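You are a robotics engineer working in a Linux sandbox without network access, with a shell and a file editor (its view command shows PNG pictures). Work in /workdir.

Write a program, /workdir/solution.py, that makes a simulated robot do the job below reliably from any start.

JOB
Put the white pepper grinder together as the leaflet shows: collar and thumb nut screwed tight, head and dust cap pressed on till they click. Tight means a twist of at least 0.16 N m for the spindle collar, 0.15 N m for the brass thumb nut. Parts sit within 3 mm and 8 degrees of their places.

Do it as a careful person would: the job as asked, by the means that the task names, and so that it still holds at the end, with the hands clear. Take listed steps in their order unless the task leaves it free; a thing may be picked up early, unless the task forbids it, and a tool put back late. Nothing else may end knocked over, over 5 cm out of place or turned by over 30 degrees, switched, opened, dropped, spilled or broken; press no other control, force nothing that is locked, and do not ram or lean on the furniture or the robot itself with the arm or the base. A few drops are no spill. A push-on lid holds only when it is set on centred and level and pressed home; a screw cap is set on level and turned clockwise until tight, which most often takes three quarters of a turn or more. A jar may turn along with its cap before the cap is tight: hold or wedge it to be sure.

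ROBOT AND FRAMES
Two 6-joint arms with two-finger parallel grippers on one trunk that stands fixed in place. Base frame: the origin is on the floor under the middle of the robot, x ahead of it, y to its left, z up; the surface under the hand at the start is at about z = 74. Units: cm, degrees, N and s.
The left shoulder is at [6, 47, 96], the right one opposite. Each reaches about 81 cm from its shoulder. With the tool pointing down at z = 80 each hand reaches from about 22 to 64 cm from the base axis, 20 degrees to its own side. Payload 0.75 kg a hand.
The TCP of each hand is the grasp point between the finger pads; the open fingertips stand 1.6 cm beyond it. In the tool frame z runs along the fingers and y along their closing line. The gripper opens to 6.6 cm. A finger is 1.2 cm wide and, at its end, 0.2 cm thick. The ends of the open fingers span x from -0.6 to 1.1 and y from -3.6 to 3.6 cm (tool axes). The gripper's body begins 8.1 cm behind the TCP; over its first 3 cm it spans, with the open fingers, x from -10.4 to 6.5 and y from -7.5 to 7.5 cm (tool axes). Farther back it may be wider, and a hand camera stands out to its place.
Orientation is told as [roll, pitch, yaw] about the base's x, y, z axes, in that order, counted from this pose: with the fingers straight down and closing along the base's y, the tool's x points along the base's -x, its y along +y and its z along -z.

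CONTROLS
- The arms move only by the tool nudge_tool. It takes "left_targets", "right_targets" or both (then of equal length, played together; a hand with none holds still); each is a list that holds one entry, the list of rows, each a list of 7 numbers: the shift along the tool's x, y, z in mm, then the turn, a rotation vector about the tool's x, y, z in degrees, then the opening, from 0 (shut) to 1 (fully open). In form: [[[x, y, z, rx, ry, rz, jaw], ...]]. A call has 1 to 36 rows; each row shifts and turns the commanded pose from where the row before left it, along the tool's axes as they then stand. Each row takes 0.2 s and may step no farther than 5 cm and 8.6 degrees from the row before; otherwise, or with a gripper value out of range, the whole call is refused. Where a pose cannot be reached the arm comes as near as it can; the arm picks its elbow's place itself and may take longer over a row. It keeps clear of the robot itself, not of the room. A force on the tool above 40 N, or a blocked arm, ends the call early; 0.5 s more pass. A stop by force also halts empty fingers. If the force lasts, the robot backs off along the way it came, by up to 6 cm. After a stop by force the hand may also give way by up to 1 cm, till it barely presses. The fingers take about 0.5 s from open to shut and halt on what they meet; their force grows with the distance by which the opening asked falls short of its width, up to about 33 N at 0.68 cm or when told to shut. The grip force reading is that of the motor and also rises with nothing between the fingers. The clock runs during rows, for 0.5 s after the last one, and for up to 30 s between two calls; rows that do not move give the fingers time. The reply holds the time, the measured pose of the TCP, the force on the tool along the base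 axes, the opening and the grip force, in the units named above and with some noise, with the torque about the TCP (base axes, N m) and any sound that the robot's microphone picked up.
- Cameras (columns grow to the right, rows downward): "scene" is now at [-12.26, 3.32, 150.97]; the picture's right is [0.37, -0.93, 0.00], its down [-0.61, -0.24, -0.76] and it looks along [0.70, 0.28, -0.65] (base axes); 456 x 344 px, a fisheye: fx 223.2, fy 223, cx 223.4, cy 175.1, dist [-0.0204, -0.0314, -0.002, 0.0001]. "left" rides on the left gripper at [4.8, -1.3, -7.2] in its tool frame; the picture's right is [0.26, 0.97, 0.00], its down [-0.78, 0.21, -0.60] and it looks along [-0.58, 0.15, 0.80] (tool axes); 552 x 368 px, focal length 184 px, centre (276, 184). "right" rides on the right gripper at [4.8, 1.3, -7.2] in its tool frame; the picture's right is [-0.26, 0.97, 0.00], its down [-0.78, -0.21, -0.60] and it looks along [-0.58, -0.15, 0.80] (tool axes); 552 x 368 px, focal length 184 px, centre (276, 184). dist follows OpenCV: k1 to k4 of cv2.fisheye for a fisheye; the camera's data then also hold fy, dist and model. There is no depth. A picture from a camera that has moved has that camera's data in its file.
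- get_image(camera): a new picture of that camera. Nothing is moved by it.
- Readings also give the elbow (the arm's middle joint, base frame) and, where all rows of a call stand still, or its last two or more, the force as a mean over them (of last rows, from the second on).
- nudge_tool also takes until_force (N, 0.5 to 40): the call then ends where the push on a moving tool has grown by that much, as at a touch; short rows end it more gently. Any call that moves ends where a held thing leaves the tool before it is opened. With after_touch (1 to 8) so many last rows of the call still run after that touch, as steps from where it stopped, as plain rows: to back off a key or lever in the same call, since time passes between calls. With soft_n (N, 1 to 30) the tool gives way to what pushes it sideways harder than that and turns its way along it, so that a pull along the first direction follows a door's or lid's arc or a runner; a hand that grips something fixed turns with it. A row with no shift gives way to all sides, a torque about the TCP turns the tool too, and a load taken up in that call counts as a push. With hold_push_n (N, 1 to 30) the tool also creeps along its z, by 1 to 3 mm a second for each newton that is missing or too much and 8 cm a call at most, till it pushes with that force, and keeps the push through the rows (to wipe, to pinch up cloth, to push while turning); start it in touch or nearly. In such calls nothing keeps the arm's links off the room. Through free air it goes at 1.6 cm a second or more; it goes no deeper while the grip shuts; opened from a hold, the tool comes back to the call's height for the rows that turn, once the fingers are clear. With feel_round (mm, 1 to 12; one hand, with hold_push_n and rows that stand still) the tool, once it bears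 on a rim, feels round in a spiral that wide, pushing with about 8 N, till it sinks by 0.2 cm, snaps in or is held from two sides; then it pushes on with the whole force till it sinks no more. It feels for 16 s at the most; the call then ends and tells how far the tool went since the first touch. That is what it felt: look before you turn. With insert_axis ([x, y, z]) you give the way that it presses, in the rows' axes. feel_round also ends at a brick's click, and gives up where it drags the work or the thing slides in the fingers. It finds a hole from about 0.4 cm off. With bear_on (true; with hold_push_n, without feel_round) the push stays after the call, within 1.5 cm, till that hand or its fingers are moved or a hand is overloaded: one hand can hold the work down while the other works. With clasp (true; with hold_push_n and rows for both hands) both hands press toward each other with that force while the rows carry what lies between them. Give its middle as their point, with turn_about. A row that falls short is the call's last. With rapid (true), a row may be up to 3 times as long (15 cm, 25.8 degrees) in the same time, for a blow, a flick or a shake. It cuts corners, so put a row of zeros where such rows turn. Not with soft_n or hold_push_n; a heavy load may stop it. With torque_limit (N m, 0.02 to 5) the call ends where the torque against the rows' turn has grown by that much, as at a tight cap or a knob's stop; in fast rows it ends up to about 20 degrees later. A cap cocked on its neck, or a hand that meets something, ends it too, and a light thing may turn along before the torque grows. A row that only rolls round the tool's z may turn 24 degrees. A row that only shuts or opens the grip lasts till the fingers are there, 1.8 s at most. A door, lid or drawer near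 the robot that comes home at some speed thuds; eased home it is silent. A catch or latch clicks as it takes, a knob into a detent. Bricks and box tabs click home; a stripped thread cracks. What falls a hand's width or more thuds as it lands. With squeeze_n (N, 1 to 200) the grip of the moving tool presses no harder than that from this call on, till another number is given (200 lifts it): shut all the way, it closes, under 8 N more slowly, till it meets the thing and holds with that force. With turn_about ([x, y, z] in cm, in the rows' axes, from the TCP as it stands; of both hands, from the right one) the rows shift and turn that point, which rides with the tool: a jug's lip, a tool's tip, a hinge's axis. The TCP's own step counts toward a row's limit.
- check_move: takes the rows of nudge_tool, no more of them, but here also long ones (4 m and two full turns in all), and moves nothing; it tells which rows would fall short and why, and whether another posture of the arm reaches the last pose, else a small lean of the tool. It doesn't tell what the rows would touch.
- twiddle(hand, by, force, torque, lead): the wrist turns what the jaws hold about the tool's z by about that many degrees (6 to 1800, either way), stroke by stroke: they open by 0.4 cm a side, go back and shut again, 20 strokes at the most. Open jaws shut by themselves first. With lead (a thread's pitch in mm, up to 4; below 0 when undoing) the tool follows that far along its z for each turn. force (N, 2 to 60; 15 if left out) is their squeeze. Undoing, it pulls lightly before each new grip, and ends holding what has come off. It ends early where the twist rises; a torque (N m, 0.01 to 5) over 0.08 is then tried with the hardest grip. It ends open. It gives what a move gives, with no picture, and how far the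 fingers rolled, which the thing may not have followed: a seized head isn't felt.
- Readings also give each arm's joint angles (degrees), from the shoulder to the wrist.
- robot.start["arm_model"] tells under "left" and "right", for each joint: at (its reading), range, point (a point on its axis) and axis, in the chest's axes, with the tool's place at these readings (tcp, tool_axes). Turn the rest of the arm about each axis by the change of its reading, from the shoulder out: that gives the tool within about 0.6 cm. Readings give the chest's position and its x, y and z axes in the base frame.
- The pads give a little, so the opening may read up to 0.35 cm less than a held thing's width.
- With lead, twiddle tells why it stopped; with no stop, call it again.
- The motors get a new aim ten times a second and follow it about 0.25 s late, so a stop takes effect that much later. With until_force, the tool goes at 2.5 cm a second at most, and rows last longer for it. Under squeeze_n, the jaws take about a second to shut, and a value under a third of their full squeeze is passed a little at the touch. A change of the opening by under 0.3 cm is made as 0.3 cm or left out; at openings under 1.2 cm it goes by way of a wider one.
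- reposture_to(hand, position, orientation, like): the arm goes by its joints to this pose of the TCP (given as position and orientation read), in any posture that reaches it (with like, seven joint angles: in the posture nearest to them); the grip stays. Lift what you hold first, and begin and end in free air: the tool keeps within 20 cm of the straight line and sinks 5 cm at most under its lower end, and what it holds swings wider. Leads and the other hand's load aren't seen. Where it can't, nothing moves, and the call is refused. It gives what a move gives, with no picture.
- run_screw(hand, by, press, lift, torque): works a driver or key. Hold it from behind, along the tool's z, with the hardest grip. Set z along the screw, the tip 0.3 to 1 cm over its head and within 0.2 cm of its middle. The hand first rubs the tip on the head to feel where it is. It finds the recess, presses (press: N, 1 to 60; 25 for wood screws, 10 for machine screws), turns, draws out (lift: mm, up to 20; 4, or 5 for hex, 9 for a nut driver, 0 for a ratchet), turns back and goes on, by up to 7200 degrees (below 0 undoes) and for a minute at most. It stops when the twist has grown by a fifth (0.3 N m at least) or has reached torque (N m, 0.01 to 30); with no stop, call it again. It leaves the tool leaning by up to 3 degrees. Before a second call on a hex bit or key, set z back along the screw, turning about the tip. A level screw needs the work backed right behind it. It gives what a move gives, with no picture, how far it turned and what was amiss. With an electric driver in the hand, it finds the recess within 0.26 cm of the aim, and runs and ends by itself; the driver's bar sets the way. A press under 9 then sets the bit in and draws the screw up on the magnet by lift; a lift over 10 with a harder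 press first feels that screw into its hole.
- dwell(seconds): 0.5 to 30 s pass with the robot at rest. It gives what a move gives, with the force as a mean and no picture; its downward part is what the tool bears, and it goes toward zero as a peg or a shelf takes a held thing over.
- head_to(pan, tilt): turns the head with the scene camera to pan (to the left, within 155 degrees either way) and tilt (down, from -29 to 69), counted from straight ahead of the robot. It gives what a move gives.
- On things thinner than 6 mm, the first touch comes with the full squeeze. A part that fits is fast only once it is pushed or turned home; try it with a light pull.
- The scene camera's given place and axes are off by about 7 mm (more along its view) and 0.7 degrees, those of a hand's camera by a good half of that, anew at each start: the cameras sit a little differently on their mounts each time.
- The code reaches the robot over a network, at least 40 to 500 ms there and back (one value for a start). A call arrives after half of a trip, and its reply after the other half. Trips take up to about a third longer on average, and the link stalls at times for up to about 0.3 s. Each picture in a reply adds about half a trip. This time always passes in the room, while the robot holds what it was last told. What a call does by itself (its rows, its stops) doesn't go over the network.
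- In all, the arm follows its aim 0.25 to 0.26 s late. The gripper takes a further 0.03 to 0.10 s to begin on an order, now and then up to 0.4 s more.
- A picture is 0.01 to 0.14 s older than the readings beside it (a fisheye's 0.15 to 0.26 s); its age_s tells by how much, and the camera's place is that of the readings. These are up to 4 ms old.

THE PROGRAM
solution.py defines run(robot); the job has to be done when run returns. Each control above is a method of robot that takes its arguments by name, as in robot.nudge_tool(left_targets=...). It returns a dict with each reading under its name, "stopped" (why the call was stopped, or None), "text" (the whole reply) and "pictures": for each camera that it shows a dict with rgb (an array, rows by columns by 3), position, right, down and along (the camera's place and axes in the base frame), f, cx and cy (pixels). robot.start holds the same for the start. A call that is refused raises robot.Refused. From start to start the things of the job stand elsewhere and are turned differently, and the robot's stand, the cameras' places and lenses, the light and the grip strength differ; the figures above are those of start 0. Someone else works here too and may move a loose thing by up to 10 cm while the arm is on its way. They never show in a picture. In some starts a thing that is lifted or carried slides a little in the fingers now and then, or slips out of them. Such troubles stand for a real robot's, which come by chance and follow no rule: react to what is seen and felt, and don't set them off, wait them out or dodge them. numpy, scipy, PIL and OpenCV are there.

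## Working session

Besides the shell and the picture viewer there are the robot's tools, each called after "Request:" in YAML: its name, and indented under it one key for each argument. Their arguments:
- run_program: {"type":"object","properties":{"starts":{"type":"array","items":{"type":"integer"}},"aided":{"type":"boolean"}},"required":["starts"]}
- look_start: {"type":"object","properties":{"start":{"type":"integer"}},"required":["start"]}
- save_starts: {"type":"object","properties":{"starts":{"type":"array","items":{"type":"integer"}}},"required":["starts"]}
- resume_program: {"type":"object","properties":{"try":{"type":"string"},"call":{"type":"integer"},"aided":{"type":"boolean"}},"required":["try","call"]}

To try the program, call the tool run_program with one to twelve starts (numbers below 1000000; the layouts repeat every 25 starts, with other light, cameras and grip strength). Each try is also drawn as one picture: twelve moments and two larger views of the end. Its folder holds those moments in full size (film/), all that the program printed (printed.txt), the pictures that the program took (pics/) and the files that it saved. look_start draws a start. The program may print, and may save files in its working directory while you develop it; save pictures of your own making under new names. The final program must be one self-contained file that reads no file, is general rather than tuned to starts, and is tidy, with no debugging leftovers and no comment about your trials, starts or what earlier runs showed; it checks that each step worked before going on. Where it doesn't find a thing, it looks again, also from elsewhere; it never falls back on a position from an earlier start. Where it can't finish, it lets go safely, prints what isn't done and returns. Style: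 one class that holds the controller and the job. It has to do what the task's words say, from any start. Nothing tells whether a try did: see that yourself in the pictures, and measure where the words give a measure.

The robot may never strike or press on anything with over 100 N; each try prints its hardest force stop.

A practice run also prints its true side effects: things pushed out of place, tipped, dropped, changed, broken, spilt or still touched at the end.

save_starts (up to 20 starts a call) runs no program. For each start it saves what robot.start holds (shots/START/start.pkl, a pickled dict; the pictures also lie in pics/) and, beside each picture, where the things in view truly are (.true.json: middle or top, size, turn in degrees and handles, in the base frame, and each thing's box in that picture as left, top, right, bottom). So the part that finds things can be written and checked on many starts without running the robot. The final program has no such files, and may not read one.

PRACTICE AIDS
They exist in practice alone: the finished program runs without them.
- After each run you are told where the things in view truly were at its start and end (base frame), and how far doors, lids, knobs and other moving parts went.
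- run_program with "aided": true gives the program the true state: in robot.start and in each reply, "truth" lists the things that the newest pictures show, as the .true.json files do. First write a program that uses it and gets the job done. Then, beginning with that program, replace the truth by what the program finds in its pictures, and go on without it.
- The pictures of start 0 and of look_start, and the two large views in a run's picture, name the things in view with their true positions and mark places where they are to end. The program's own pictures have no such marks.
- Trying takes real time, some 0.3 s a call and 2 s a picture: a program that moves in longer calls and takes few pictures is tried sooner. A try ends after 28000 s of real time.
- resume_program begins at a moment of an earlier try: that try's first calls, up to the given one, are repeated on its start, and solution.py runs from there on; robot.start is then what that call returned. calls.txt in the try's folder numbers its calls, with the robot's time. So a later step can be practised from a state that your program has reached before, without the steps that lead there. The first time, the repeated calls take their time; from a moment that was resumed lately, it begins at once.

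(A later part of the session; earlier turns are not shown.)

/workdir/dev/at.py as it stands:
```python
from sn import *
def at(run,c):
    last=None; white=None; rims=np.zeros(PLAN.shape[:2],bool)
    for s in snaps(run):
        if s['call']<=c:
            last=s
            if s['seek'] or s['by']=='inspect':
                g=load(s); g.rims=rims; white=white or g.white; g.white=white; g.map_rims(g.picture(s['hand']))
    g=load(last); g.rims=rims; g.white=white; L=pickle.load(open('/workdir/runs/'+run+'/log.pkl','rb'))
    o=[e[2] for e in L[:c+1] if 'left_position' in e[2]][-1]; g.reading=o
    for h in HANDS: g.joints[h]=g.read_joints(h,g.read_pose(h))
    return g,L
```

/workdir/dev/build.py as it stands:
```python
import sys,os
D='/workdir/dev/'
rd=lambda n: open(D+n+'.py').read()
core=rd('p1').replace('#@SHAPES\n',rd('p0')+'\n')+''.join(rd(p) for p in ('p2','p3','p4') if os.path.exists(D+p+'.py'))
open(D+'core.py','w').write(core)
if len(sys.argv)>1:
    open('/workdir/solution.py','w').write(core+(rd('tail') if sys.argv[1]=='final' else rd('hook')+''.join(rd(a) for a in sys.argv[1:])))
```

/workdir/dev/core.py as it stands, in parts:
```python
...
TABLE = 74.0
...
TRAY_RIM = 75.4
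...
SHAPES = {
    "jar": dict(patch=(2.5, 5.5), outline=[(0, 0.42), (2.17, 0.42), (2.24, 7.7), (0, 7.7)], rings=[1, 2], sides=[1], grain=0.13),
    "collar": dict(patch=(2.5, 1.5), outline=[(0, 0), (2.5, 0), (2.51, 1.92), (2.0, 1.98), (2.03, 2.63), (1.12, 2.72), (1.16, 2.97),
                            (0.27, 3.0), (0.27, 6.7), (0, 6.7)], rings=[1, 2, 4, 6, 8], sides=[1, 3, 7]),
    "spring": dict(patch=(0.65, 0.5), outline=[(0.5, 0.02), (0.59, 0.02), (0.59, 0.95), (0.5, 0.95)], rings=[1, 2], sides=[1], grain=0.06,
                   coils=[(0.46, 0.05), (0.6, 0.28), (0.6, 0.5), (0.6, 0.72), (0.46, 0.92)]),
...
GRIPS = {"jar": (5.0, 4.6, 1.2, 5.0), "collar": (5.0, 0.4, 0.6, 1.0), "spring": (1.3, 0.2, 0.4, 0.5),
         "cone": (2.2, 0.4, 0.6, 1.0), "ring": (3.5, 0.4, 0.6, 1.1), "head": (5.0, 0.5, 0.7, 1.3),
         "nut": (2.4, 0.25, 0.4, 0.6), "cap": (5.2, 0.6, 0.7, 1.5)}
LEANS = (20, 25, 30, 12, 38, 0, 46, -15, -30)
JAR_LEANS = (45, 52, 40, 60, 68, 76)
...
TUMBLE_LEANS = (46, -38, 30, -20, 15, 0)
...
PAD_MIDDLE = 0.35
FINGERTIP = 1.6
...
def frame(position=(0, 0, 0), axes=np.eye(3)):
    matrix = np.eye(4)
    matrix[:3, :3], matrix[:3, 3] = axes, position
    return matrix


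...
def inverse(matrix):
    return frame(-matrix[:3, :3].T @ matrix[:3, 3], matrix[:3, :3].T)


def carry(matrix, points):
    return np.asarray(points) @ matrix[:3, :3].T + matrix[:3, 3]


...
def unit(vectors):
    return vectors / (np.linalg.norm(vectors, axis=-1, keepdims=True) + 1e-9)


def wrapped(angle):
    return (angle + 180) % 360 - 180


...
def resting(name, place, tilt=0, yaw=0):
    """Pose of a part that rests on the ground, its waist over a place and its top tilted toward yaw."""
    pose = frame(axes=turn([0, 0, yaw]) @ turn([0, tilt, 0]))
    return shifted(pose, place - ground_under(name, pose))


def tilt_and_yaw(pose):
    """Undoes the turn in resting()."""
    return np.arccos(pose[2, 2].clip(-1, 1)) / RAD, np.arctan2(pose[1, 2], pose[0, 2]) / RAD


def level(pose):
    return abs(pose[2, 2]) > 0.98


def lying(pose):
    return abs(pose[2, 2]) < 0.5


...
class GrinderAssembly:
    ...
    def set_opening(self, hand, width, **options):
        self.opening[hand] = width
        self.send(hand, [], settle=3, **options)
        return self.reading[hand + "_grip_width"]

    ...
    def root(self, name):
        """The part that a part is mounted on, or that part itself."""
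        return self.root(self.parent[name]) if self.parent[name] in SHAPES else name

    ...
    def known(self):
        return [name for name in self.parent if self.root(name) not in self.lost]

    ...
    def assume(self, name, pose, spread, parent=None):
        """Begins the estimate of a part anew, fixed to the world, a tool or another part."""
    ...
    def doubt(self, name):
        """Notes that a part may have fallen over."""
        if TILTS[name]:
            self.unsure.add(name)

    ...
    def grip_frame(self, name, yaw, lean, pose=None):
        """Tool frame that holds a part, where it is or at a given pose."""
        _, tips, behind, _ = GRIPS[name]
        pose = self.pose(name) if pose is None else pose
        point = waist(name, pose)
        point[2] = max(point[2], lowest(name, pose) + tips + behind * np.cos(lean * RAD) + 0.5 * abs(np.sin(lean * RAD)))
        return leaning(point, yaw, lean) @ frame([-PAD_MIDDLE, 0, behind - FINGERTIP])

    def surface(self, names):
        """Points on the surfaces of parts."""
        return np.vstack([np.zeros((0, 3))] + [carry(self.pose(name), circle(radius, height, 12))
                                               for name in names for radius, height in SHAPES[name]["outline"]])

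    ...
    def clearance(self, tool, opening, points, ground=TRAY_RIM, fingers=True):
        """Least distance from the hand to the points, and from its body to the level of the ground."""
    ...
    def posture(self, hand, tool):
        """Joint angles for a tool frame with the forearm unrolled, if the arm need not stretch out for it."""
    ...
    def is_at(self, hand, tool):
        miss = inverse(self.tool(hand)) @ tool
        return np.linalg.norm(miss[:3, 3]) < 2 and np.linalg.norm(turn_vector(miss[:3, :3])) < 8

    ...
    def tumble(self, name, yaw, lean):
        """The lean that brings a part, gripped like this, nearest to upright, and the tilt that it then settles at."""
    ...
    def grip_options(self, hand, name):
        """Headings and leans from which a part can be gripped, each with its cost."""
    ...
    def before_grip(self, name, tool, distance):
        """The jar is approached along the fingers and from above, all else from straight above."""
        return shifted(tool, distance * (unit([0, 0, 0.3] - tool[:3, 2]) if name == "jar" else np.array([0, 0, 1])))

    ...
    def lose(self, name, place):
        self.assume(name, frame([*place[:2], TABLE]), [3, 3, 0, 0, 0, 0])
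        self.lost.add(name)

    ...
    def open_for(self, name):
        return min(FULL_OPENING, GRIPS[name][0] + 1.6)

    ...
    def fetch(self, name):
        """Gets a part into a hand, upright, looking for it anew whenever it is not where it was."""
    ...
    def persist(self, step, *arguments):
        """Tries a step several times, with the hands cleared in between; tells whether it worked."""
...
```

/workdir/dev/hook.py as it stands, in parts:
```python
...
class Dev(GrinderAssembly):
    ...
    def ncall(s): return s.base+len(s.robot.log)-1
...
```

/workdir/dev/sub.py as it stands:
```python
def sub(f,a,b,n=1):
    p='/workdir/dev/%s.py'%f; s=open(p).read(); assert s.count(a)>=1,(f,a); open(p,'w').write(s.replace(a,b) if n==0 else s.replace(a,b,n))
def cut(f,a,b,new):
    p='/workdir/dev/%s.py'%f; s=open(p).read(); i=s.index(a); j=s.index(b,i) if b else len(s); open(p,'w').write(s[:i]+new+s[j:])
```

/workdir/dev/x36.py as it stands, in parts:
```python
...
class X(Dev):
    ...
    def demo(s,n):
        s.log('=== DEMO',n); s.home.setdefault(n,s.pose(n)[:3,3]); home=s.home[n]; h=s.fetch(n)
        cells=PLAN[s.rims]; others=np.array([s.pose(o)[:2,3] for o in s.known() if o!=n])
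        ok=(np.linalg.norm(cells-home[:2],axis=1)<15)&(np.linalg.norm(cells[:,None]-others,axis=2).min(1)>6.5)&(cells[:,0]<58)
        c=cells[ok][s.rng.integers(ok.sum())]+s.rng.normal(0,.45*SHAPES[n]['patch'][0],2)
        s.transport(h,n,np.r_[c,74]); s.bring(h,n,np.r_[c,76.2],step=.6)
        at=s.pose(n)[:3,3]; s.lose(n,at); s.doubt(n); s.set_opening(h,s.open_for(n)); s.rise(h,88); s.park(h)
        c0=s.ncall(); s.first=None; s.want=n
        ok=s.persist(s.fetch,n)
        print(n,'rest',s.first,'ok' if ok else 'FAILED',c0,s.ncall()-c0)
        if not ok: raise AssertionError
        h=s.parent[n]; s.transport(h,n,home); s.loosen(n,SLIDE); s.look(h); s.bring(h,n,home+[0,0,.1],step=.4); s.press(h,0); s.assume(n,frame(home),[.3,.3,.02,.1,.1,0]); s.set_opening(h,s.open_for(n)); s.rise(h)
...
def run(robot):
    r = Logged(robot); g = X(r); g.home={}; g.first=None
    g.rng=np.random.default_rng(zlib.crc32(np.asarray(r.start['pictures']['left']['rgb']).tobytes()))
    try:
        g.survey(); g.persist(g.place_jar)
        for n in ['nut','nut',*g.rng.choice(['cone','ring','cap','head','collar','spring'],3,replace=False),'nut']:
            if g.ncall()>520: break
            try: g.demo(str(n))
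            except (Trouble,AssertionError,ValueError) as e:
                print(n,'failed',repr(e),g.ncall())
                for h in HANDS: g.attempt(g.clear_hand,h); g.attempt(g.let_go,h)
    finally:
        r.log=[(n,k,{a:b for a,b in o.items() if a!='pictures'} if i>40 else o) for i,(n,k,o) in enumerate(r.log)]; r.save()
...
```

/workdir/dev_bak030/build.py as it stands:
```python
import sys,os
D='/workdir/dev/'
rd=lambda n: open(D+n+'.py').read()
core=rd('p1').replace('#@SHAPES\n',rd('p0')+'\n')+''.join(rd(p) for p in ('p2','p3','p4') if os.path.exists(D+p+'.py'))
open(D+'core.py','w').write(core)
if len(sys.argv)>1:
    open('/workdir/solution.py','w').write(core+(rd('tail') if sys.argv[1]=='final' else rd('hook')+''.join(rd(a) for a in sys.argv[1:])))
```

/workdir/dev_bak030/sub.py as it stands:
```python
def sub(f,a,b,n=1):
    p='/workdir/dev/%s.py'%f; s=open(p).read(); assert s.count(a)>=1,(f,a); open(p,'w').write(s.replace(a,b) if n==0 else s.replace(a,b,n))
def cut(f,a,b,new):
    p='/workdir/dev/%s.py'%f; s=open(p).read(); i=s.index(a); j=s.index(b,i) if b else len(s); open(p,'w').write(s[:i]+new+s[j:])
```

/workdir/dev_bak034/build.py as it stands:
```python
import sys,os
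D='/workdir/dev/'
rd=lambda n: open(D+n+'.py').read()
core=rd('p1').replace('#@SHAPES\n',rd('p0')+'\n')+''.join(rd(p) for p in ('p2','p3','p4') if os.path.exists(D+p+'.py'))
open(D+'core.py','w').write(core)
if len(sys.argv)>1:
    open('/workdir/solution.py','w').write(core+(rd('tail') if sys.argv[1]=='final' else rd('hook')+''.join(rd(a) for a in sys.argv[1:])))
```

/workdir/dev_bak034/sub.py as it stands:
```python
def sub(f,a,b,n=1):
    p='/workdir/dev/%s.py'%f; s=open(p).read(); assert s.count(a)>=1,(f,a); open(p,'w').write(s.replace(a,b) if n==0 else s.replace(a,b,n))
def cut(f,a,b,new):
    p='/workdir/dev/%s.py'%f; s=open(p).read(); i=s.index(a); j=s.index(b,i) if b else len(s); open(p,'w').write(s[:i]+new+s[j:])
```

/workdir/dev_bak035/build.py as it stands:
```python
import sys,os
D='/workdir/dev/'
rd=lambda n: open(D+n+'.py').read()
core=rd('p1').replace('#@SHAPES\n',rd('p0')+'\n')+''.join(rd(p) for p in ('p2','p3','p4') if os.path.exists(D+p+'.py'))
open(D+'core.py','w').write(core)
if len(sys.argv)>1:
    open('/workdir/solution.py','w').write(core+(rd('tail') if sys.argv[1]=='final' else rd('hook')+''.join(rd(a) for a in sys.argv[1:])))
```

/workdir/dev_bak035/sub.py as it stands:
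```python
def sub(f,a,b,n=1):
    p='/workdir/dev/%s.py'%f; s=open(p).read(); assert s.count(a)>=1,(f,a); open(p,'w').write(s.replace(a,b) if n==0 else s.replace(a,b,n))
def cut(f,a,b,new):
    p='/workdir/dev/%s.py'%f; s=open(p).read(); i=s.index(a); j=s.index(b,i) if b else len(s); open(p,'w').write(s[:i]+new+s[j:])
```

```bash
cd /workdir && cat > /tmp/e10.py <<'EOF'
from sub import sub,cut
cut('p3','''    def grip_options(''','''    def before_grip(''','''    def grip_options(self, hand, name):
        """Headings and leans from which a part can be gripped, each with its cost."""
        pose, fallen = self.pose(name), self.fallen[name]
        heading = self.heading(hand, pose[:3, 3])
        yaws = [(heading + swing, 0) for swing in range(-90, 91, 15)]
        if fallen and not level(pose):
            askew = [(0, 0), (14, 1.5), (-14, 1.5)] + [(90, 4)] * (name in FLAT_ENDED and lying(pose))
            yaws = [(tilt_and_yaw(pose)[1] + end + angle, cost) for end in (0, 180) for angle, cost in askew]
        for yaw, cost in yaws:
            swing = abs(wrapped(yaw - heading))
            for rank, lean in enumerate(TUMBLE_LEANS if fallen else JAR_LEANS if name == "jar" else LEANS):
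                left = self.tumble(name, yaw, lean)[1] if fallen else 0
                yield cost + swing / 60 + 0.2 * rank + left / 45, swing, yaw, lean

    def room(self, name, tool, opening, obstacles):
        """Least distance that the hand keeps on its way to a grip; far below zero if it would pinch something."""
        between = np.abs(carry(inverse(tool), obstacles) - [PAD_MIDDLE, 0, 0]) < [0.4, opening / 2, FINGERTIP]
        if between.all(1).any():
            return -np.inf
        own = self.surface([part for part in self.known() if name in (part, self.root(part))])
        ground = TRAY_RIM if lowest(name, self.pose(name)) > TABLE + 0.2 else TABLE
        way = [self.before_grip(name, tool, distance) for distance in (0, 2, 4, 7, 10)]
        return min(*(self.clearance(pose, opening, obstacles, ground) for pose in way),
                   self.clearance(tool, self.width(name, tool), obstacles, ground),
                   self.clearance(tool, 0, own, ground, fingers=False) + 0.5)

    def choose_grip(self, hand, name):
        """Heading, lean and opening at which the hand reaches a part with most room, if there are any.

        After setbacks chance has a say, so that a grip that fails is not chosen for ever.
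        """
        random, obstacles, options = np.random.default_rng(self.setbacks), self.obstacles(name), []
        for cost, swing, yaw, lean in self.grip_options(hand, name):
            cost += 0.6 * min(self.setbacks, 5) * random.random()
            tool = self.grip_frame(name, yaw, lean)
            for opening, risk in ((self.open_for(name), 0), (self.width(name, tool) + 0.7, 2.5)):
                room = self.room(name, tool, opening, obstacles)
                if room > -0.35:
                    options.append((cost + risk - 2 * min(room, 1.2) - 6 * min(room, 0.3), swing, yaw, lean, opening))
                if room > 0.3:
                    break
        for _, swing, yaw, lean, opening in sorted(options):
            tool = self.grip_frame(name, yaw, lean)
            postures = [self.posture(hand, pose) for pose in (tool, self.before_grip(name, tool, 10))]
            if all(joints is not None and (swing < 5 or abs(joints[4]) > 24) for joints in postures):
                return yaw, lean, opening
        return None

''')
cut('p3','''    def hold(self''','''    def lose(''','''    def by_ends(self, name, tool):
        return abs(self.pose(name)[:3, 2] @ tool[:3, 1]) > 0.7

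    def width(self, name, tool):
        """How wide a part is between the fingers."""
        return length(name) if self.by_ends(name, tool) else GRIPS[name][0]

    def hold(self, hand, name):
        """Ties a part that has just been gripped to the tool, centred between the fingers."""
        tool, part = self.tool(hand), self.pose(name)
        if not self.by_ends(name, tool):
            axis = unit(part[:3, 2] - tool[:3, 1] * (part[:3, 2] @ tool[:3, 1]))
            height = (tool[:3, 3] - part[:3, 3]) @ part[:3, 2]
            gripped = carry(part, [0, 0, height])
            gripped -= tool[:3, 1] * ((gripped - tool[:3, 3]) @ tool[:3, 1])
            part = frame(gripped - height * axis, np.c_[np.cross(tool[:3, 1], axis), tool[:3, 1], axis])
        self.assume(name, part, [0.15, 0.05, 0.15, 1.0, 3.0, 0], hand)

    def grips(self, hand, name):
        return -0.65 < self.reading[hand + "_grip_width"] - self.width(name, self.tool(hand)) < 0.03

''')
sub('p3','''self.reading[hand + "_grip_width"] < GRIPS[name][0] - 0.75:''','''self.reading[hand + "_grip_width"] < self.width(name, self.tool(hand)) - 0.75:''')
cut('p3','''        self.opening[hand] = self.open_for(name)
        for _ in range(3):
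            grip = self.choose_grip''','''            if self.is_at(hand, above):''','''        for _ in range(3):
            choice = self.choose_grip(hand, name)
            if not choice:
                return False
            *grip, opening = choice
            self.opening[hand] = opening
            above = self.before_grip(name, self.grip_frame(name, *grip), 10)
''')
sub('p3','''        if not self.grips(hand, name):
            self.set_opening(hand, self.open_for(name))
            self.doubt(name)''','''        if not self.grips(hand, name):
            self.set_opening(hand, opening)
            self.doubt(name)''')
sub('p1','def lowest(name','''def length(name):
    return max(height for _, height in SHAPES[name]["outline"])


def lowest(name''')
sub('p2','np.max(SHAPES[name]["outline"], axis=0)[1] / 2','length(name) / 2')
sub('p4','np.max(SHAPES[name]["outline"], axis=0)[1] + gap','length(name) + gap')
sub('p0','TILTS = {','FLAT_ENDED = ("cone", "nut")\nTILTS = {')
sub('hook','np.array(o[:2])','np.array(o)')
EOF
PYTHONPATH=$PYTHONPATH:/workdir/dev python /tmp/e10.py; PYTHONPATH=$PYTHONPATH:/workdir/dev python - <<'EOF'
from at import *
g,L=at('037_start234',299); n='nut'
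for yaw,y in ((151,-25.09),(2,-25.3),(92,-25.7),(120,-25.3)):
    g.assume(n,resting(n,np.array([58.3,y,74.4]),91,yaw),[0]*6); t=time.time(); print(yaw,np.round(g.choose_grip('right',n) or 0,1),'%.2f'%(time.time()-t))
for n in ('head','cap'): t=time.time(); print(np.round(g.choose_grip('right',n),1),'%.2f'%(time.time()-t))
g,L=at('036_start225',172); print(g.choose_grip('right','nut'))
g,L=at('036_start229',209); n='cone'; g.assume(n,resting(n,np.array([55.5,11.2,74.4]),73,90),[0]*6); print(g.choose_grip('left',n))
EOF
```

```text
Traceback (most recent call last):
  File "<stdin>", line 4, in <module>
  File "/workdir/dev/core.py", line 1189, in choose_grip
    for cost, swing, yaw, lean in self.grip_options(hand, name):
                                  ~~~~~~~~~~~~~~~~~^^^^^^^^^^^^
  File "/workdir/dev/core.py", line 1163, in grip_options
    askew = [(0, 0), (14, 1.5), (-14, 1.5)] + [(90, 4)] * (name in FLAT_ENDED and lying(pose))
                                              ~~~~~~~~~~^~~~~~~~~~~~~~~~~~~~~~~~~~~~~~~~~~~~~~
TypeError: can't multiply sequence by non-int of type 'numpy.bool'
```

```bash
cd /workdir && cat > /tmp/e11.py <<'EOF'
from sub import sub,cut
sub('p3','''            askew = [(0, 0), (14, 1.5), (-14, 1.5)] + [(90, 4)] * (name in FLAT_ENDED and lying(pose))
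''','''            askew = [(0, 0), (14, 1.5), (-14, 1.5)] + ([(90, 4)] if name in FLAT_ENDED and lying(pose) else [])
''')
EOF
PYTHONPATH=$PYTHONPATH:/workdir/dev python /tmp/e11.py; PYTHONPATH=$PYTHONPATH:/workdir/dev python - <<'EOF'
from at import *
g,L=at('037_start234',299); n='nut'
for yaw,y in ((151,-25.09),(2,-25.3),(92,-25.7),(120,-25.3)):
    g.assume(n,resting(n,np.array([58.3,y,74.4]),91,yaw),[0]*6); t=time.time(); print(yaw,np.round(g.choose_grip('right',n) or 0,1),'%.2f'%(time.time()-t))
for n in ('head','cap'): t=time.time(); print(np.round(g.choose_grip('right',n),1),'%.2f'%(time.time()-t))
g,L=at('036_start225',172); print(g.choose_grip('right','nut'))
g,L=at('036_start229',209); n='cone'; g.assume(n,resting(n,np.array([55.5,11.2,74.4]),73,90),[0]*6); print(g.choose_grip('left',n))
EOF
```

```text
151 [331.   30.    3.1] 1.42
2 [92. 30.  4.] 0.76
92 [92. 30.  4.] 2.01
120 [286.  30.   4.] 1.69
[36.6 20.   6.6] 2.04
[ 1.1 46.   6.6] 0.73
(np.float64(103.09564319443035), -20, 4.0)
None
```

```bash
cd /workdir && python - <<'EOF'
s=open('dev/x36.py').read()
s=s.replace("['nut','nut',*g.rng.choice(['cone','ring','cap','head','collar','spring'],3,replace=False),'nut']","['nut','nut','nut',*g.rng.choice(['cone','ring','cap','head','collar','spring'],2,replace=False),'nut']")
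s=s.replace("s.home.setdefault(n,s.pose(n)[:3,3]); home=s.home[n]; h=s.fetch(n)","s.home.setdefault(n,s.pose(n)[:3,3]); home=s.home[n]; s.persist(s.fetch,n); h=s.fetch(n)")
s=s.replace("if g.ncall()>520","if g.reading['time']>1250")
open('dev/x36.py','w').write(s)
EOF
python dev/build.py x36
```

```text
(no output)
```

Request:
run_program:
  starts: [250,251,252,253,254,255,256,257]
  aided: true

```text
start 250: the program ran to its end; ended at 1564 s after 534 calls; force stops 0; side effects: none; picture: runs/038_start250/film.png
truly, at the start (base frame, cm): white pepper jar middle [47.6, -5.7, 78.8], turned 24.0 degrees; cone burr middle [61.8, 24.7, 75.2], turned 74.0 degrees; ring burr middle [59.4, 16.5, 75.5], turned 74.0 degrees; spindle collar middle [51.8, 18.7, 77.7], turned 74.0 degrees; grinder head middle [54.3, -23.6, 76.2], turned 105.0 degrees; brass thumb nut middle [60.3, -30.8, 75.1], turned 105.0 degrees; dust cap middle [62.5, -21.4, 75.9], turned 105.0 degrees; teal tray middle [56.7, 21.4, 74.7], turned -106.0 degrees; purple tray middle [59.2, -26.4, 74.7], turned -75.0 degrees
truly, at the end (base frame, cm): white pepper jar middle [33.2, 0.2, 78.8], turned 39.0 degrees; ring burr middle [59.2, 16.7, 75.5], turned 90.0 degrees; spindle collar middle [51.8, 18.7, 77.7], turned 74.0 degrees; grinder head middle [54.3, -23.6, 76.2], turned 105.0 degrees; brass thumb nut middle [33.1, -18.7, 75.1], turned -44.0 degrees; dust cap middle [62.5, -21.4, 75.9], turned 105.0 degrees; teal tray middle [56.7, 21.4, 74.7], turned -106.0 degrees; purple tray middle [59.2, -26.4, 74.7], turned -75.0 degrees
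the right hand cannot reach [ 56. -33.  78.]
  at c77
the right hand cannot reach [ 56. -33.  79.]
  at c82
the right hand cannot reach [ 56. -33.  79.]
  at c86
the right hand cannot reach [ 56. -33.  79.]
  at c91
the right hand cannot reach [ 56. -33.  79.]
  at c95
nut rest z74.4 t180 estTrue t179 FAILED 57 41
nut failed AssertionError() 98
the right hand cannot reach [ 56. -33.  79.]
  at c102
the right hand cannot reach [ 56. -33.  79.]
  at c103
the right hand cannot reach [ 56. -33.  79.]
  at c107
the right hand cannot reach [ 56. -33.  79.]
  at c111
the right hand cannot reach [ 55. -33.  79.]
  at c115
the right hand cannot reach [ 55. -34.  79.]
  at c119
nut failed Trouble('the right hand cannot reach [ 55. -34.  79.]') 123
the right hand cannot reach [ 55. -34.  79.]
  at c127
the right hand cannot reach [ 55. -34.  79.]
  at c128
the right hand cannot reach [ 55. -34.  79.]
  at c133
the right hand cannot reach [ 55. -34.  79.]
  at c137
the right hand cannot reach [ 55. -34.  79.]
  at c141
the right hand cannot reach [ 55. -34.  79.]
  at c145
nut failed Trouble('the right hand cannot reach [ 54. -34.  79.]') 149
the right hand cannot reach [ 54. -34.  79.]
  at c153
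ring rest z75.4 t0 estTrue t0 ok 170 20
the job has taken too long
  at c500
the job has taken too long
  at c504
the job has taken too long
  at c507
the job has taken too long
  at c510
the job has taken too long
  at c513
head failed Trouble('the job has taken too long') 516

start 251: the program ran to its end; ended at 1559 s after 375 calls; force stops 0; side effects: none; picture: runs/038_start251/film.png
truly, at the start (base frame, cm): white pepper jar middle [52.8, 5.3, 78.8], turned -92.0 degrees; coil spring middle [52.2, 25.5, 74.9], turned 89.0 degrees; cone burr middle [60.2, 25.3, 75.2], turned 89.0 degrees; ring burr middle [60.0, 16.8, 75.5], turned 89.0 degrees; spindle collar middle [52.0, 17.0, 77.7], turned 89.0 degrees; grinder head middle [51.5, -21.2, 76.2], turned 89.0 degrees; brass thumb nut middle [55.4, -29.8, 75.1], turned 89.0 degrees; dust cap middle [60.0, -21.4, 75.9], turned 89.0 degrees; teal tray middle [56.1, 20.9, 74.7], turned -91.0 degrees; purple tray middle [55.5, -25.3, 74.7], turned -91.0 degrees
truly, at the end (base frame, cm): white pepper jar middle [33.4, -0.5, 78.8], turned -111.0 degrees; ring burr middle [60.0, 16.8, 75.5], turned 89.0 degrees; spindle collar middle [52.0, 17.0, 77.7], turned 89.0 degrees; grinder head middle [51.5, -21.2, 76.2], turned 89.0 degrees; dust cap middle [60.0, -21.4, 75.9], turned 89.0 degrees; teal tray middle [56.1, 20.9, 74.7], turned -91.0 degrees; purple tray middle [55.5, -25.3, 74.7], turned -91.0 degrees
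the right hand cannot reach [ 55. -30.  78.]
  at c78
the right hand cannot reach [ 55. -30.  78.]
  at c82
the right hand cannot reach [ 55. -30.  78.]
  at c86
the right hand cannot reach [ 55. -31.  78.]
  at c90
the right hand cannot reach [ 54. -31.  79.]
  at c94
nut rest z74.4 t180 estTrue t179 FAILED 59 38
nut failed AssertionError() 97
the right hand cannot reach [ 54. -31.  79.]
  at c101
the right hand cannot reach [ 54. -31.  79.]
  at c102
the right hand cannot reach [ 54. -31.  79.]
  at c106
the right hand cannot reach [ 54. -31.  79.]
  at c110
the right hand cannot reach [ 54. -31.  79.]
  at c114
the right hand cannot reach [ 53. -31.  79.]
  at c118
nut failed Trouble('the right hand cannot reach [ 53. -31.  79.]') 123
the right hand cannot reach [ 53. -31.  79.]
  at c127
the right hand cannot reach [ 53. -31.  79.]
  at c128
the right hand cannot reach [ 53. -31.  79.]
  at c132
the right hand cannot reach [ 53. -31.  79.]
  at c136
the right hand cannot reach [ 53. -31.  79.]
  at c140
the right hand cannot reach [ 52. -31.  79.]
  at c144
nut failed Trouble('the right hand cannot reach [ 52. -31.  79.]') 148
the right hand cannot reach [ 52. -31.  79.]
  at c153
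the cap cannot be picked up
  at c269
the job has taken too long
  at c344
the job has taken too long
  at c348
the job has taken too long
  at c351
the job has taken too long
  at c354
cap failed Trouble('the job has taken too long') 357

start 252: the program ran to its end; ended at 1367 s after 423 calls; force stops 0; side effects: none; picture: runs/038_start252/film.png
truly, at the start (base frame, cm): white pepper jar middle [53.7, 13.4, 78.8], turned 86.0 degrees; cone burr middle [63.2, 36.7, 75.2], turned 62.0 degrees; ring burr middle [59.3, 29.2, 75.5], turned 62.0 degrees; spindle collar middle [52.2, 32.9, 77.7], turned 62.0 degrees; grinder head middle [51.8, -10.0, 76.2], turned 81.0 degrees; brass thumb nut middle [54.4, -19.1, 75.1], turned 81.0 degrees; dust cap middle [60.2, -11.4, 75.9], turned 81.0 degrees; teal tray middle [57.6, 34.6, 74.7], turned -118.0 degrees; purple tray middle [55.1, -14.6, 74.7], turned -99.0 degrees
truly, at the end (base frame, cm): white pepper jar middle [33.3, -0.2, 78.8], turned 62.0 degrees; cone burr middle [63.2, 36.7, 75.2], turned 62.0 degrees; ring burr middle [59.3, 29.2, 75.5], turned 62.0 degrees; spindle collar middle [52.2, 32.9, 77.7], turned 62.0 degrees; grinder head middle [51.8, -10.0, 76.2], turned 81.0 degrees; brass thumb nut middle [54.4, -19.0, 75.1], turned -21.0 degrees; dust cap middle [60.2, -11.4, 75.9], turned 81.0 degrees; purple tray middle [55.1, -14.6, 74.7], turned -99.0 degrees; teal tray middle [57.6, 34.6, 74.7], turned -118.0 degrees; leaflet middle [83.0, 8.5, 87.3], turned -90.0 degrees
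the nut cannot be picked up
  at c165
the nut cannot be picked up
  at c269
nut rest z73.9 t90 estTrue t36 ok 70 265
nut rest z75.4 t0 estTrue t0 ok 356 17
nut rest z75.4 t0 estTrue t0 ok 396 19

start 253: the program ran to its end; ended at 1646 s after 556 calls; force stops 0; side effects: none; picture: runs/038_start253/film.png
truly, at the start (base frame, cm): white pepper jar middle [50.1, 9.2, 78.8], turned 85.0 degrees; cone burr middle [61.9, 36.1, 75.2], turned 72.0 degrees; ring burr middle [59.3, 28.0, 75.5], turned 72.0 degrees; spindle collar middle [51.7, 30.4, 77.7], turned 72.0 degrees; grinder head middle [50.5, -12.4, 76.2], turned 88.0 degrees; brass thumb nut middle [54.1, -21.0, 75.1], turned 88.0 degrees; dust cap middle [58.9, -12.7, 75.9], turned 88.0 degrees; purple tray middle [54.3, -16.5, 74.7], turned -92.0 degrees; teal tray middle [56.7, 33.0, 74.7], turned -108.0 degrees
truly, at the end (base frame, cm): white pepper jar middle [33.7, -0.5, 78.8], turned 65.0 degrees; coil spring middle [54.3, 38.5, 74.9], turned 72.0 degrees; cone burr middle [61.9, 36.1, 75.2], turned 72.0 degrees; ring burr middle [59.5, 28.0, 75.5], turned -27.0 degrees; spindle collar middle [51.7, 30.4, 77.7], turned 72.0 degrees; grinder head middle [50.5, -12.4, 76.2], turned 88.0 degrees; brass thumb nut middle [54.0, -21.2, 75.1], turned 95.0 degrees; dust cap middle [56.2, -5.5, 76.6], turned 116.0 degrees; purple tray middle [54.3, -16.5, 74.7], turned -92.0 degrees; teal tray middle [56.7, 33.0, 74.7], turned -108.0 degrees; leaflet middle [81.1, 8.7, 87.3], turned -90.0 degrees
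nut rest z74.4 t180 estTrue t179 ok 63 105
nut rest z75.4 t0 estTrue t0 ok 190 17
nut rest z74.0 t180 estTrue t179 ok 229 75
ring rest z74.3 t22 estTrue t22 ok 329 49
the job has taken too long
  at c530
the job has taken too long
  at c536
the job has taken too long
  at c540
the job has taken too long
  at c544
the job has taken too long
  at c548
cap rest z73.6 t28 estFalse t26 FAILED 405 147
cap failed AssertionError() 552

start 254: the program ran to its end; ended at 1625 s after 579 calls; force stops 0; side effects: none; picture: runs/038_start254/film.png
truly, at the start (base frame, cm): white pepper jar middle [54.6, -4.7, 78.8], turned 180.0 degrees; coil spring middle [51.2, 23.7, 74.9], turned 92.0 degrees; cone burr middle [59.2, 23.9, 75.2], turned 92.0 degrees; ring burr middle [59.5, 15.4, 75.5], turned 92.0 degrees; spindle collar middle [51.5, 15.2, 77.7], turned 92.0 degrees; grinder head middle [50.0, -25.4, 76.2], turned 101.0 degrees; brass thumb nut middle [55.5, -33.0, 75.1], turned 101.0 degrees; dust cap middle [58.4, -23.8, 75.9], turned 101.0 degrees; teal tray middle [55.4, 19.3, 74.7], turned -88.0 degrees; purple tray middle [54.7, -28.6, 74.7], turned -79.0 degrees
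truly, at the end (base frame, cm): white pepper jar middle [33.4, 0.5, 78.8], turned -161.0 degrees; cone burr middle [59.2, 23.9, 75.2], turned 92.0 degrees; ring burr middle [59.5, 15.4, 75.5], turned 92.0 degrees; spindle collar middle [51.5, 15.2, 77.7], turned 92.0 degrees; grinder head middle [50.0, -25.4, 76.2], turned 101.0 degrees; brass thumb nut middle [55.0, -33.2, 75.1], turned 173.0 degrees; dust cap middle [33.1, -18.6, 75.5], turned 60.0 degrees; teal tray middle [55.4, 19.3, 74.7], turned -88.0 degrees; purple tray middle [54.7, -28.6, 74.7], turned -79.0 degrees; leaflet middle [79.1, -14.2, 87.3], turned -91.0 degrees
nut rest z74.0 t0 estTrue t0 ok 56 17
nut rest z73.9 t90 estTrue t90 ok 94 51
nut rest z73.9 t90 estTrue t89 ok 165 47
spring rest z74.4 t180 estTrue t0 ok 234 18
the right hand cannot reach [ 46. -19.  77.]
  at c296
the right hand cannot reach [ 46. -19.  77.]
  at c300
the right hand cannot reach [ 45. -19.  77.]
  at c304
the right hand cannot reach [ 45. -19.  77.]
  at c308
the right hand cannot reach [ 45. -19.  77.]
  at c312
cap rest z73.7 t27 estTrue t26 FAILED 276 39
cap failed AssertionError() 315
the right hand cannot reach [ 45. -20.  77.]
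  at c319
the nut is nowhere to be seen
  at c396
the nut is nowhere to be seen
  at c474
the nut is nowhere to be seen
  at c552
the job has taken too long
  at c556
the job has taken too long
  at c559
nut failed Trouble('the job has taken too long') 562

start 255: the program ran to its end; ended at 1293 s after 502 calls; force stops 0; side effects: grinder nut is still touched; picture: runs/038_start255/film.png
truly, at the start (base frame, cm): white pepper jar middle [48.8, 2.8, 78.8], turned 168.0 degrees; coil spring middle [52.1, 29.0, 74.9], turned 89.0 degrees; cone burr middle [60.1, 28.9, 75.2], turned 89.0 degrees; ring burr middle [60.1, 20.4, 75.5], turned 89.0 degrees; spindle collar middle [52.1, 20.5, 77.7], turned 89.0 degrees; grinder head middle [52.2, -22.9, 76.2], turned 103.0 degrees; brass thumb nut middle [57.9, -30.3, 75.1], turned 103.0 degrees; dust cap middle [60.5, -21.1, 75.9], turned 103.0 degrees; teal tray middle [56.1, 24.4, 74.7], turned -91.0 degrees; purple tray middle [57.0, -26.0, 74.7], turned -77.0 degrees
truly, at the end (base frame, cm): white pepper jar middle [32.2, -0.3, 78.8], turned 152.0 degrees; cone burr middle [60.1, 28.7, 75.2], turned -42.0 degrees; ring burr middle [60.1, 20.4, 75.5], turned 89.0 degrees; spindle collar middle [52.1, 20.5, 77.7], turned 89.0 degrees; grinder head middle [52.2, -22.9, 76.2], turned 103.0 degrees; brass thumb nut middle [51.7, -27.1, 80.3], turned 20.0 degrees; dust cap middle [60.7, -20.8, 75.9], turned 36.0 degrees; purple tray middle [57.0, -26.0, 74.7], turned -77.0 degrees; teal tray middle [56.1, 24.4, 74.7], turned -91.0 degrees; leaflet middle [80.2, -2.4, 87.3], turned -90.0 degrees
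nut rest z73.5 t90 estTrue t90 ok 73 51
nut rest z73.9 t90 estTrue t91 ok 144 47
the nut has slipped out of the hand
  at c231
nut rest z74.0 t180 estTrue t179 ok 212 44
cap rest z73.8 t25 estTrue t24 ok 283 51
cone rest z74.4 t180 estTrue t179 ok 359 78
the right hand cannot reach [ 53. -27.  80.]
  at c479
the right hand cannot reach [ 53. -27.  80.]
  at c483
the right hand cannot reach [ 53. -27.  80.]
  at c487
the right hand cannot reach [ 53. -27.  80.]
  at c491
the right hand cannot reach [ 53. -27.  80.]
  at c495
nut rest z74.4 t180 estTrue t179 FAILED 460 38
nut failed AssertionError() 498
the right hand cannot reach [ 53. -27.  80.]
  at c502

start 256: the program ran to its end; ended at 1383 s after 480 calls; force stops 0; side effects: none; picture: runs/038_start256/film.png
truly, at the start (base frame, cm): white pepper jar middle [49.6, 8.9, 78.8], turned -19.0 degrees; coil spring middle [52.2, 36.1, 74.9], turned 85.0 degrees; cone burr middle [60.2, 35.4, 75.2], turned 85.0 degrees; ring burr middle [59.4, 27.0, 75.5], turned 85.0 degrees; spindle collar middle [51.5, 27.6, 77.7], turned 85.0 degrees; grinder head middle [51.8, -13.6, 76.2], turned 95.0 degrees; brass thumb nut middle [56.5, -21.7, 75.1], turned 95.0 degrees; dust cap middle [60.2, -12.8, 75.9], turned 95.0 degrees; teal tray middle [55.8, 31.3, 74.7], turned -95.0 degrees; purple tray middle [56.1, -17.2, 74.7], turned -85.0 degrees
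truly, at the end (base frame, cm): white pepper jar middle [33.5, -0.6, 78.8], turned -38.0 degrees; coil spring middle [52.3, 35.9, 74.9], turned 89.0 degrees; ring burr middle [59.4, 27.0, 75.5], turned 85.0 degrees; spindle collar middle [51.5, 27.6, 77.7], turned 85.0 degrees; grinder head middle [51.9, -13.8, 76.2], turned 27.0 degrees; brass thumb nut middle [56.3, -21.9, 75.1], turned -176.0 degrees; dust cap middle [60.4, -12.8, 75.9], turned 96.0 degrees; purple tray middle [56.3, -17.3, 74.7], turned -84.0 degrees; teal tray middle [55.8, 31.3, 74.7], turned -95.0 degrees; leaflet middle [80.8, -1.5, 87.3], turned -93.0 degrees
nut rest z74.2 t38 estTrue t39 ok 65 50
nut rest z74.0 t180 estTrue t179 ok 135 77
nut rest z73.9 t90 estTrue t89 ok 238 82
spring rest z75.4 t0 estTrue t0 ok 342 61
head rest z74.3 t15 estTrue t15 ok 426 47

start 257: the program ran to its end; ended at 1552 s after 458 calls; force stops 0; side effects: none; picture: runs/038_start257/film.png
truly, at the start (base frame, cm): white pepper jar middle [55.7, 3.5, 78.8], turned 169.0 degrees; coil spring middle [53.6, 29.6, 74.9], turned 76.0 degrees; cone burr middle [61.4, 27.6, 75.2], turned 76.0 degrees; ring burr middle [59.3, 19.4, 75.5], turned 76.0 degrees; spindle collar middle [51.5, 21.3, 77.7], turned 76.0 degrees; grinder head middle [50.3, -22.7, 76.2], turned 91.0 degrees; brass thumb nut middle [54.4, -31.2, 75.1], turned 91.0 degrees; dust cap middle [58.8, -22.6, 75.9], turned 91.0 degrees; teal tray middle [56.4, 24.2, 74.7], turned -104.0 degrees; purple tray middle [54.3, -26.7, 74.7], turned -89.0 degrees
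truly, at the end (base frame, cm): white pepper jar middle [33.9, -0.7, 78.8], turned 150.0 degrees; ring burr middle [59.3, 19.4, 75.5], turned 76.0 degrees; spindle collar middle [51.5, 21.3, 77.7], turned 76.0 degrees; grinder head middle [50.3, -22.7, 76.2], turned 91.0 degrees; brass thumb nut middle [45.8, -35.1, 75.6], turned -21.0 degrees; dust cap middle [58.8, -22.6, 75.9], turned 91.0 degrees; purple tray middle [54.3, -26.7, 74.7], turned -89.0 degrees; teal tray middle [56.4, 24.2, 74.7], turned -104.0 degrees; leaflet middle [81.3, -6.0, 87.3], turned -88.0 degrees
nut rest z74.4 t180 estTrue t179 ok 75 77
nut failed Trouble('the nut has slipped out of the hand') 153
nut rest z73.9 t90 estTrue t89 ok 183 52
the nut cannot be picked up
  at c322
the nut cannot be picked up
  at c390
the job has taken too long
  at c439
the job has taken too long
  at c445
the job has taken too long
  at c449
nut rest z74.2 t31 estTrue t147 FAILED 255 198
nut failed AssertionError() 453
```

```bash
cd /workdir && wc -l dev/p*.py && cat dev/build.py && cat dev/p0.py
```

```text
   76 dev/p0.py
  406 dev/p1.py
  442 dev/p2.py
  482 dev/p3.py
  347 dev/p4.py
 1753 total
import sys,os
D='/workdir/dev/'
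rd=lambda n: open(D+n+'.py').read()
core=rd('p1').replace('#@SHAPES\n',rd('p0')+'\n')+''.join(rd(p) for p in ('p2','p3','p4') if os.path.exists(D+p+'.py'))
open(D+'core.py','w').write(core)
if len(sys.argv)>1:
    open('/workdir/solution.py','w').write(core+(rd('tail') if sys.argv[1]=='final' else rd('hook')+''.join(rd(a) for a in sys.argv[1:])))
# Each part is a body of revolution: its outline (radius, height), the corners of the
# outline that show as rings, and the corners at which a side that shows begins.
SHAPES = {
    "jar": dict(patch=(2.5, 5.5), outline=[(0, 0.42), (2.17, 0.42), (2.24, 7.7), (0, 7.7)], rings=[1, 2], sides=[1], grain=0.13),
    "collar": dict(patch=(2.5, 1.5), outline=[(0, 0), (2.5, 0), (2.51, 1.92), (2.0, 1.98), (2.03, 2.63), (1.12, 2.72), (1.16, 2.97),
                            (0.27, 3.0), (0.27, 6.7), (0, 6.7)], rings=[1, 2, 4, 6, 8], sides=[1, 3, 7]),
    "spring": dict(patch=(0.65, 0.5), outline=[(0.5, 0.02), (0.59, 0.02), (0.59, 0.95), (0.5, 0.95)], rings=[1, 2], sides=[1], grain=0.06,
                   coils=[(0.46, 0.05), (0.6, 0.28), (0.6, 0.5), (0.6, 0.72), (0.46, 0.92)]),
    "cone": dict(patch=(1.1, 1.0), outline=[(0.43, 0), (0.85, 0), (1.1, 0.75), (1.08, 1.6), (0.31, 1.6), (0.31, 0.5), (0.43, 0.5)], rings=[0, 1, 3, 4], sides=[1, 2]),
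    "ring": dict(patch=(1.75, 1.1), outline=[(1.32, 0), (1.75, 0), (1.75, 2.2), (1.32, 2.2)], rings=[0, 1, 2, 3], sides=[1]),
    "head": dict(patch=(2.5, 1.9), outline=[(2.18, 0), (2.48, 0), (2.52, 2.52), (2.27, 2.6), (2.2, 3.55), (1.33, 3.58), (1.33, 3.2), (2.0, 3.2)],
                 rings=[0, 1, 2, 4, 5], sides=[1, 3]),
    "nut": dict(patch=(1.2, 0.8), outline=[(0.34, 0.03), (1.22, 0.03), (1.23, 1.13), (0.9, 1.52), (0, 1.52), (0, 1.1), (0.34, 1.1)], rings=[0, 1, 2, 3], sides=[1]),
    "cap": dict(patch=(2.6, 1.8), outline=[(2.41, 0), (2.6, 0), (2.6, 3.02), (0, 3.02), (0, 2.85), (2.41, 2.85)], rings=[0, 1, 2, 5], sides=[1]),
}

# The finger on the tool's +y side, with y counted from its inner face.
FINGER_HULL = [(0.92, 0.0, 1.62), (-0.15, -0.03, 1.58), (0.92, 0.2, 1.65), (-0.15, 0.25, 1.6),
               (2.1, 0.53, -3.9), (2.15, 2.9, -3.9), (-2.2, 0.5, -4.0), (-2.2, 3.0, -4.0),
               (2.1, 0.8, -8.0), (2.1, 3.2, -8.0), (-3.0, 0.8, -8.0), (-3.0, 3.2, -8.0)]
FINGER_EDGES = [((0.9, 0.02, 1.55), (-0.067, 0.002, 1.482), 5),
                ((-0.067, 0.002, 1.482), (-2.066, 0.546, -4.0), 20),
                ((0.863, 0.154, 1.6), (1.611, 1.683, -2.0), 14)]

# Boxes that enclose the hand, in tool axes; the fingers' y counts from their inner face.
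FINGER_BOXES = [((-0.6, 0, 0), (1.1, 0.9, 1.6)), ((-1.4, 0, -2), (1.8, 1.9, 0)), ((-3, 0, -8.1), (3.8, 3.2, -2))]
BODY_BOXES = [((-3.5, -7.5, -13), (3.8, 7.5, -8.1)), ((-10.4, -2.5, -14), (0, 2.5, -8.1)), ((0, -3.2, -11), (6.5, 3.2, -6.2)),
              ((-3.5, -3.5, -24), (3.5, 3.5, -13))]

# Width at the grip, least height of the fingertips over the part's lowest point, how far
# behind the tips the part's axis crosses the pads, and the height of its waist.
GRIPS = {"jar": (5.0, 4.6, 1.2, 5.0), "collar": (5.0, 0.4, 0.6, 1.0), "spring": (1.3, 0.2, 0.4, 0.5),
         "cone": (2.2, 0.4, 0.6, 1.0), "ring": (3.5, 0.4, 0.6, 1.1), "head": (5.0, 0.5, 0.7, 1.3),
         "nut": (2.4, 0.25, 0.4, 0.6), "cap": (5.2, 0.6, 0.7, 1.5)}
LEANS = (20, 25, 30, 12, 38, 0, 46, -15, -30)
JAR_LEANS = (45, 52, 40, 60, 68, 76)
# Leans for a part that has to be turned over, and the tilts at which a part can lie.
TUMBLE_LEANS = (46, -38, 30, -20, 15, 0)
FLAT_ENDED = ("cone", "nut")
TILTS = {"jar": (), "collar": (90, 115), "spring": (90,), "cone": (73, 90, 180), "ring": (90,),
         "head": (90, 180), "nut": (90, 180), "cap": (90, 180)}

# Heights of a part's foot over the jar's: where it comes to rest by itself, and where it is home.
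HEIGHTS = {"collar": (9.1, 8.28), "spring": (11.35, 11.35), "cone": (12.45, 12.45), "ring": (11.15, 11.15),
           "head": (10.8, 10.28), "nut": (14.58, 13.98), "cap": (13.1, 12.88)}
# Heights of the edges that a part's foot has to pass on its way down.
ENTRIES = {"collar": [9.75], "spring": [15.0], "cone": [15.0], "ring": [15.0],
           "head": [15.0, 10.95], "nut": [15.0], "cap": [15.55, 13.9]}
# Opening of the fingers that press a snap fit home from above.
SNAP_FITS = {"head": 3.3, "cap": 2.6}
# Degrees of one stroke of the wrist, and of all strokes at the most.
THREADS = {"collar": (140, 1300), "nut": (290, 3400)}
SPINDLE_TOP = 15.0
CRUISE = 94.0
PAD_MIDDLE = 0.35
FINGERTIP = 1.6
WORK_SPOT = np.array([33.0, 0.0, TABLE])
FREE_SPOTS = [(33, 19), (32, 24), (30, 15), (30, 29), (27, 21), (36, 15)]
ROBOT_FRONT = np.mgrid[17.5:18, -60:60:1.5, 76:85:2].reshape(3, -1).T
PLAN = np.moveaxis(np.mgrid[21:76:0.3, -60:60:0.3], 0, -1)

SEARCH_ORDER = ("head", "nut", "collar", "jar", "ring", "cone", "cap", "spring")
SEARCH_PLACES = [(55, 24), (54, 4), (60, 34), (40, 18), (30, 6), (66, 12), (27, 24), (42, 38), (62, 50), (26, 44)]
LEAST_SCORE = {"jar": 0.16, "spring": 0.22}
LEAST_AGREEMENT = 0.18
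LEAST_CORNS = 0.18
LEAST_CLARITY = {"spring": 0.08}
LEAST_QUALITY = {"jar": 0.13, "collar": 0.25, "spring": 0.26}
# How far a part on the stack may seem off in height, and tilted.
SLACK = {"spring": (0.7, 18), "cone": (0.35, 8), "ring": (0.35, 6), "head": (0.3, 3.5)}
SLIDE = np.array([0.15, 0.02, 0.15, 0.7, 3.0, 0])
# Swing of the hand for each look at a part on the stack, and how much more may be amiss by then.
SECOND_LOOKS = [(None, [0, 0, 0.1, 0, 0, 0]), (25, [0, 0, 0.4, 2, 2, 0]), (-25, [0.1, 0.1, 0.8, 3, 3, 0]), (0, [0.3, 0.3, 1.5, 8, 8, 0])]
FIRM_TWIST = 0.27
LEAST_TWIST = 0.17
PATIENCE = 3600
```

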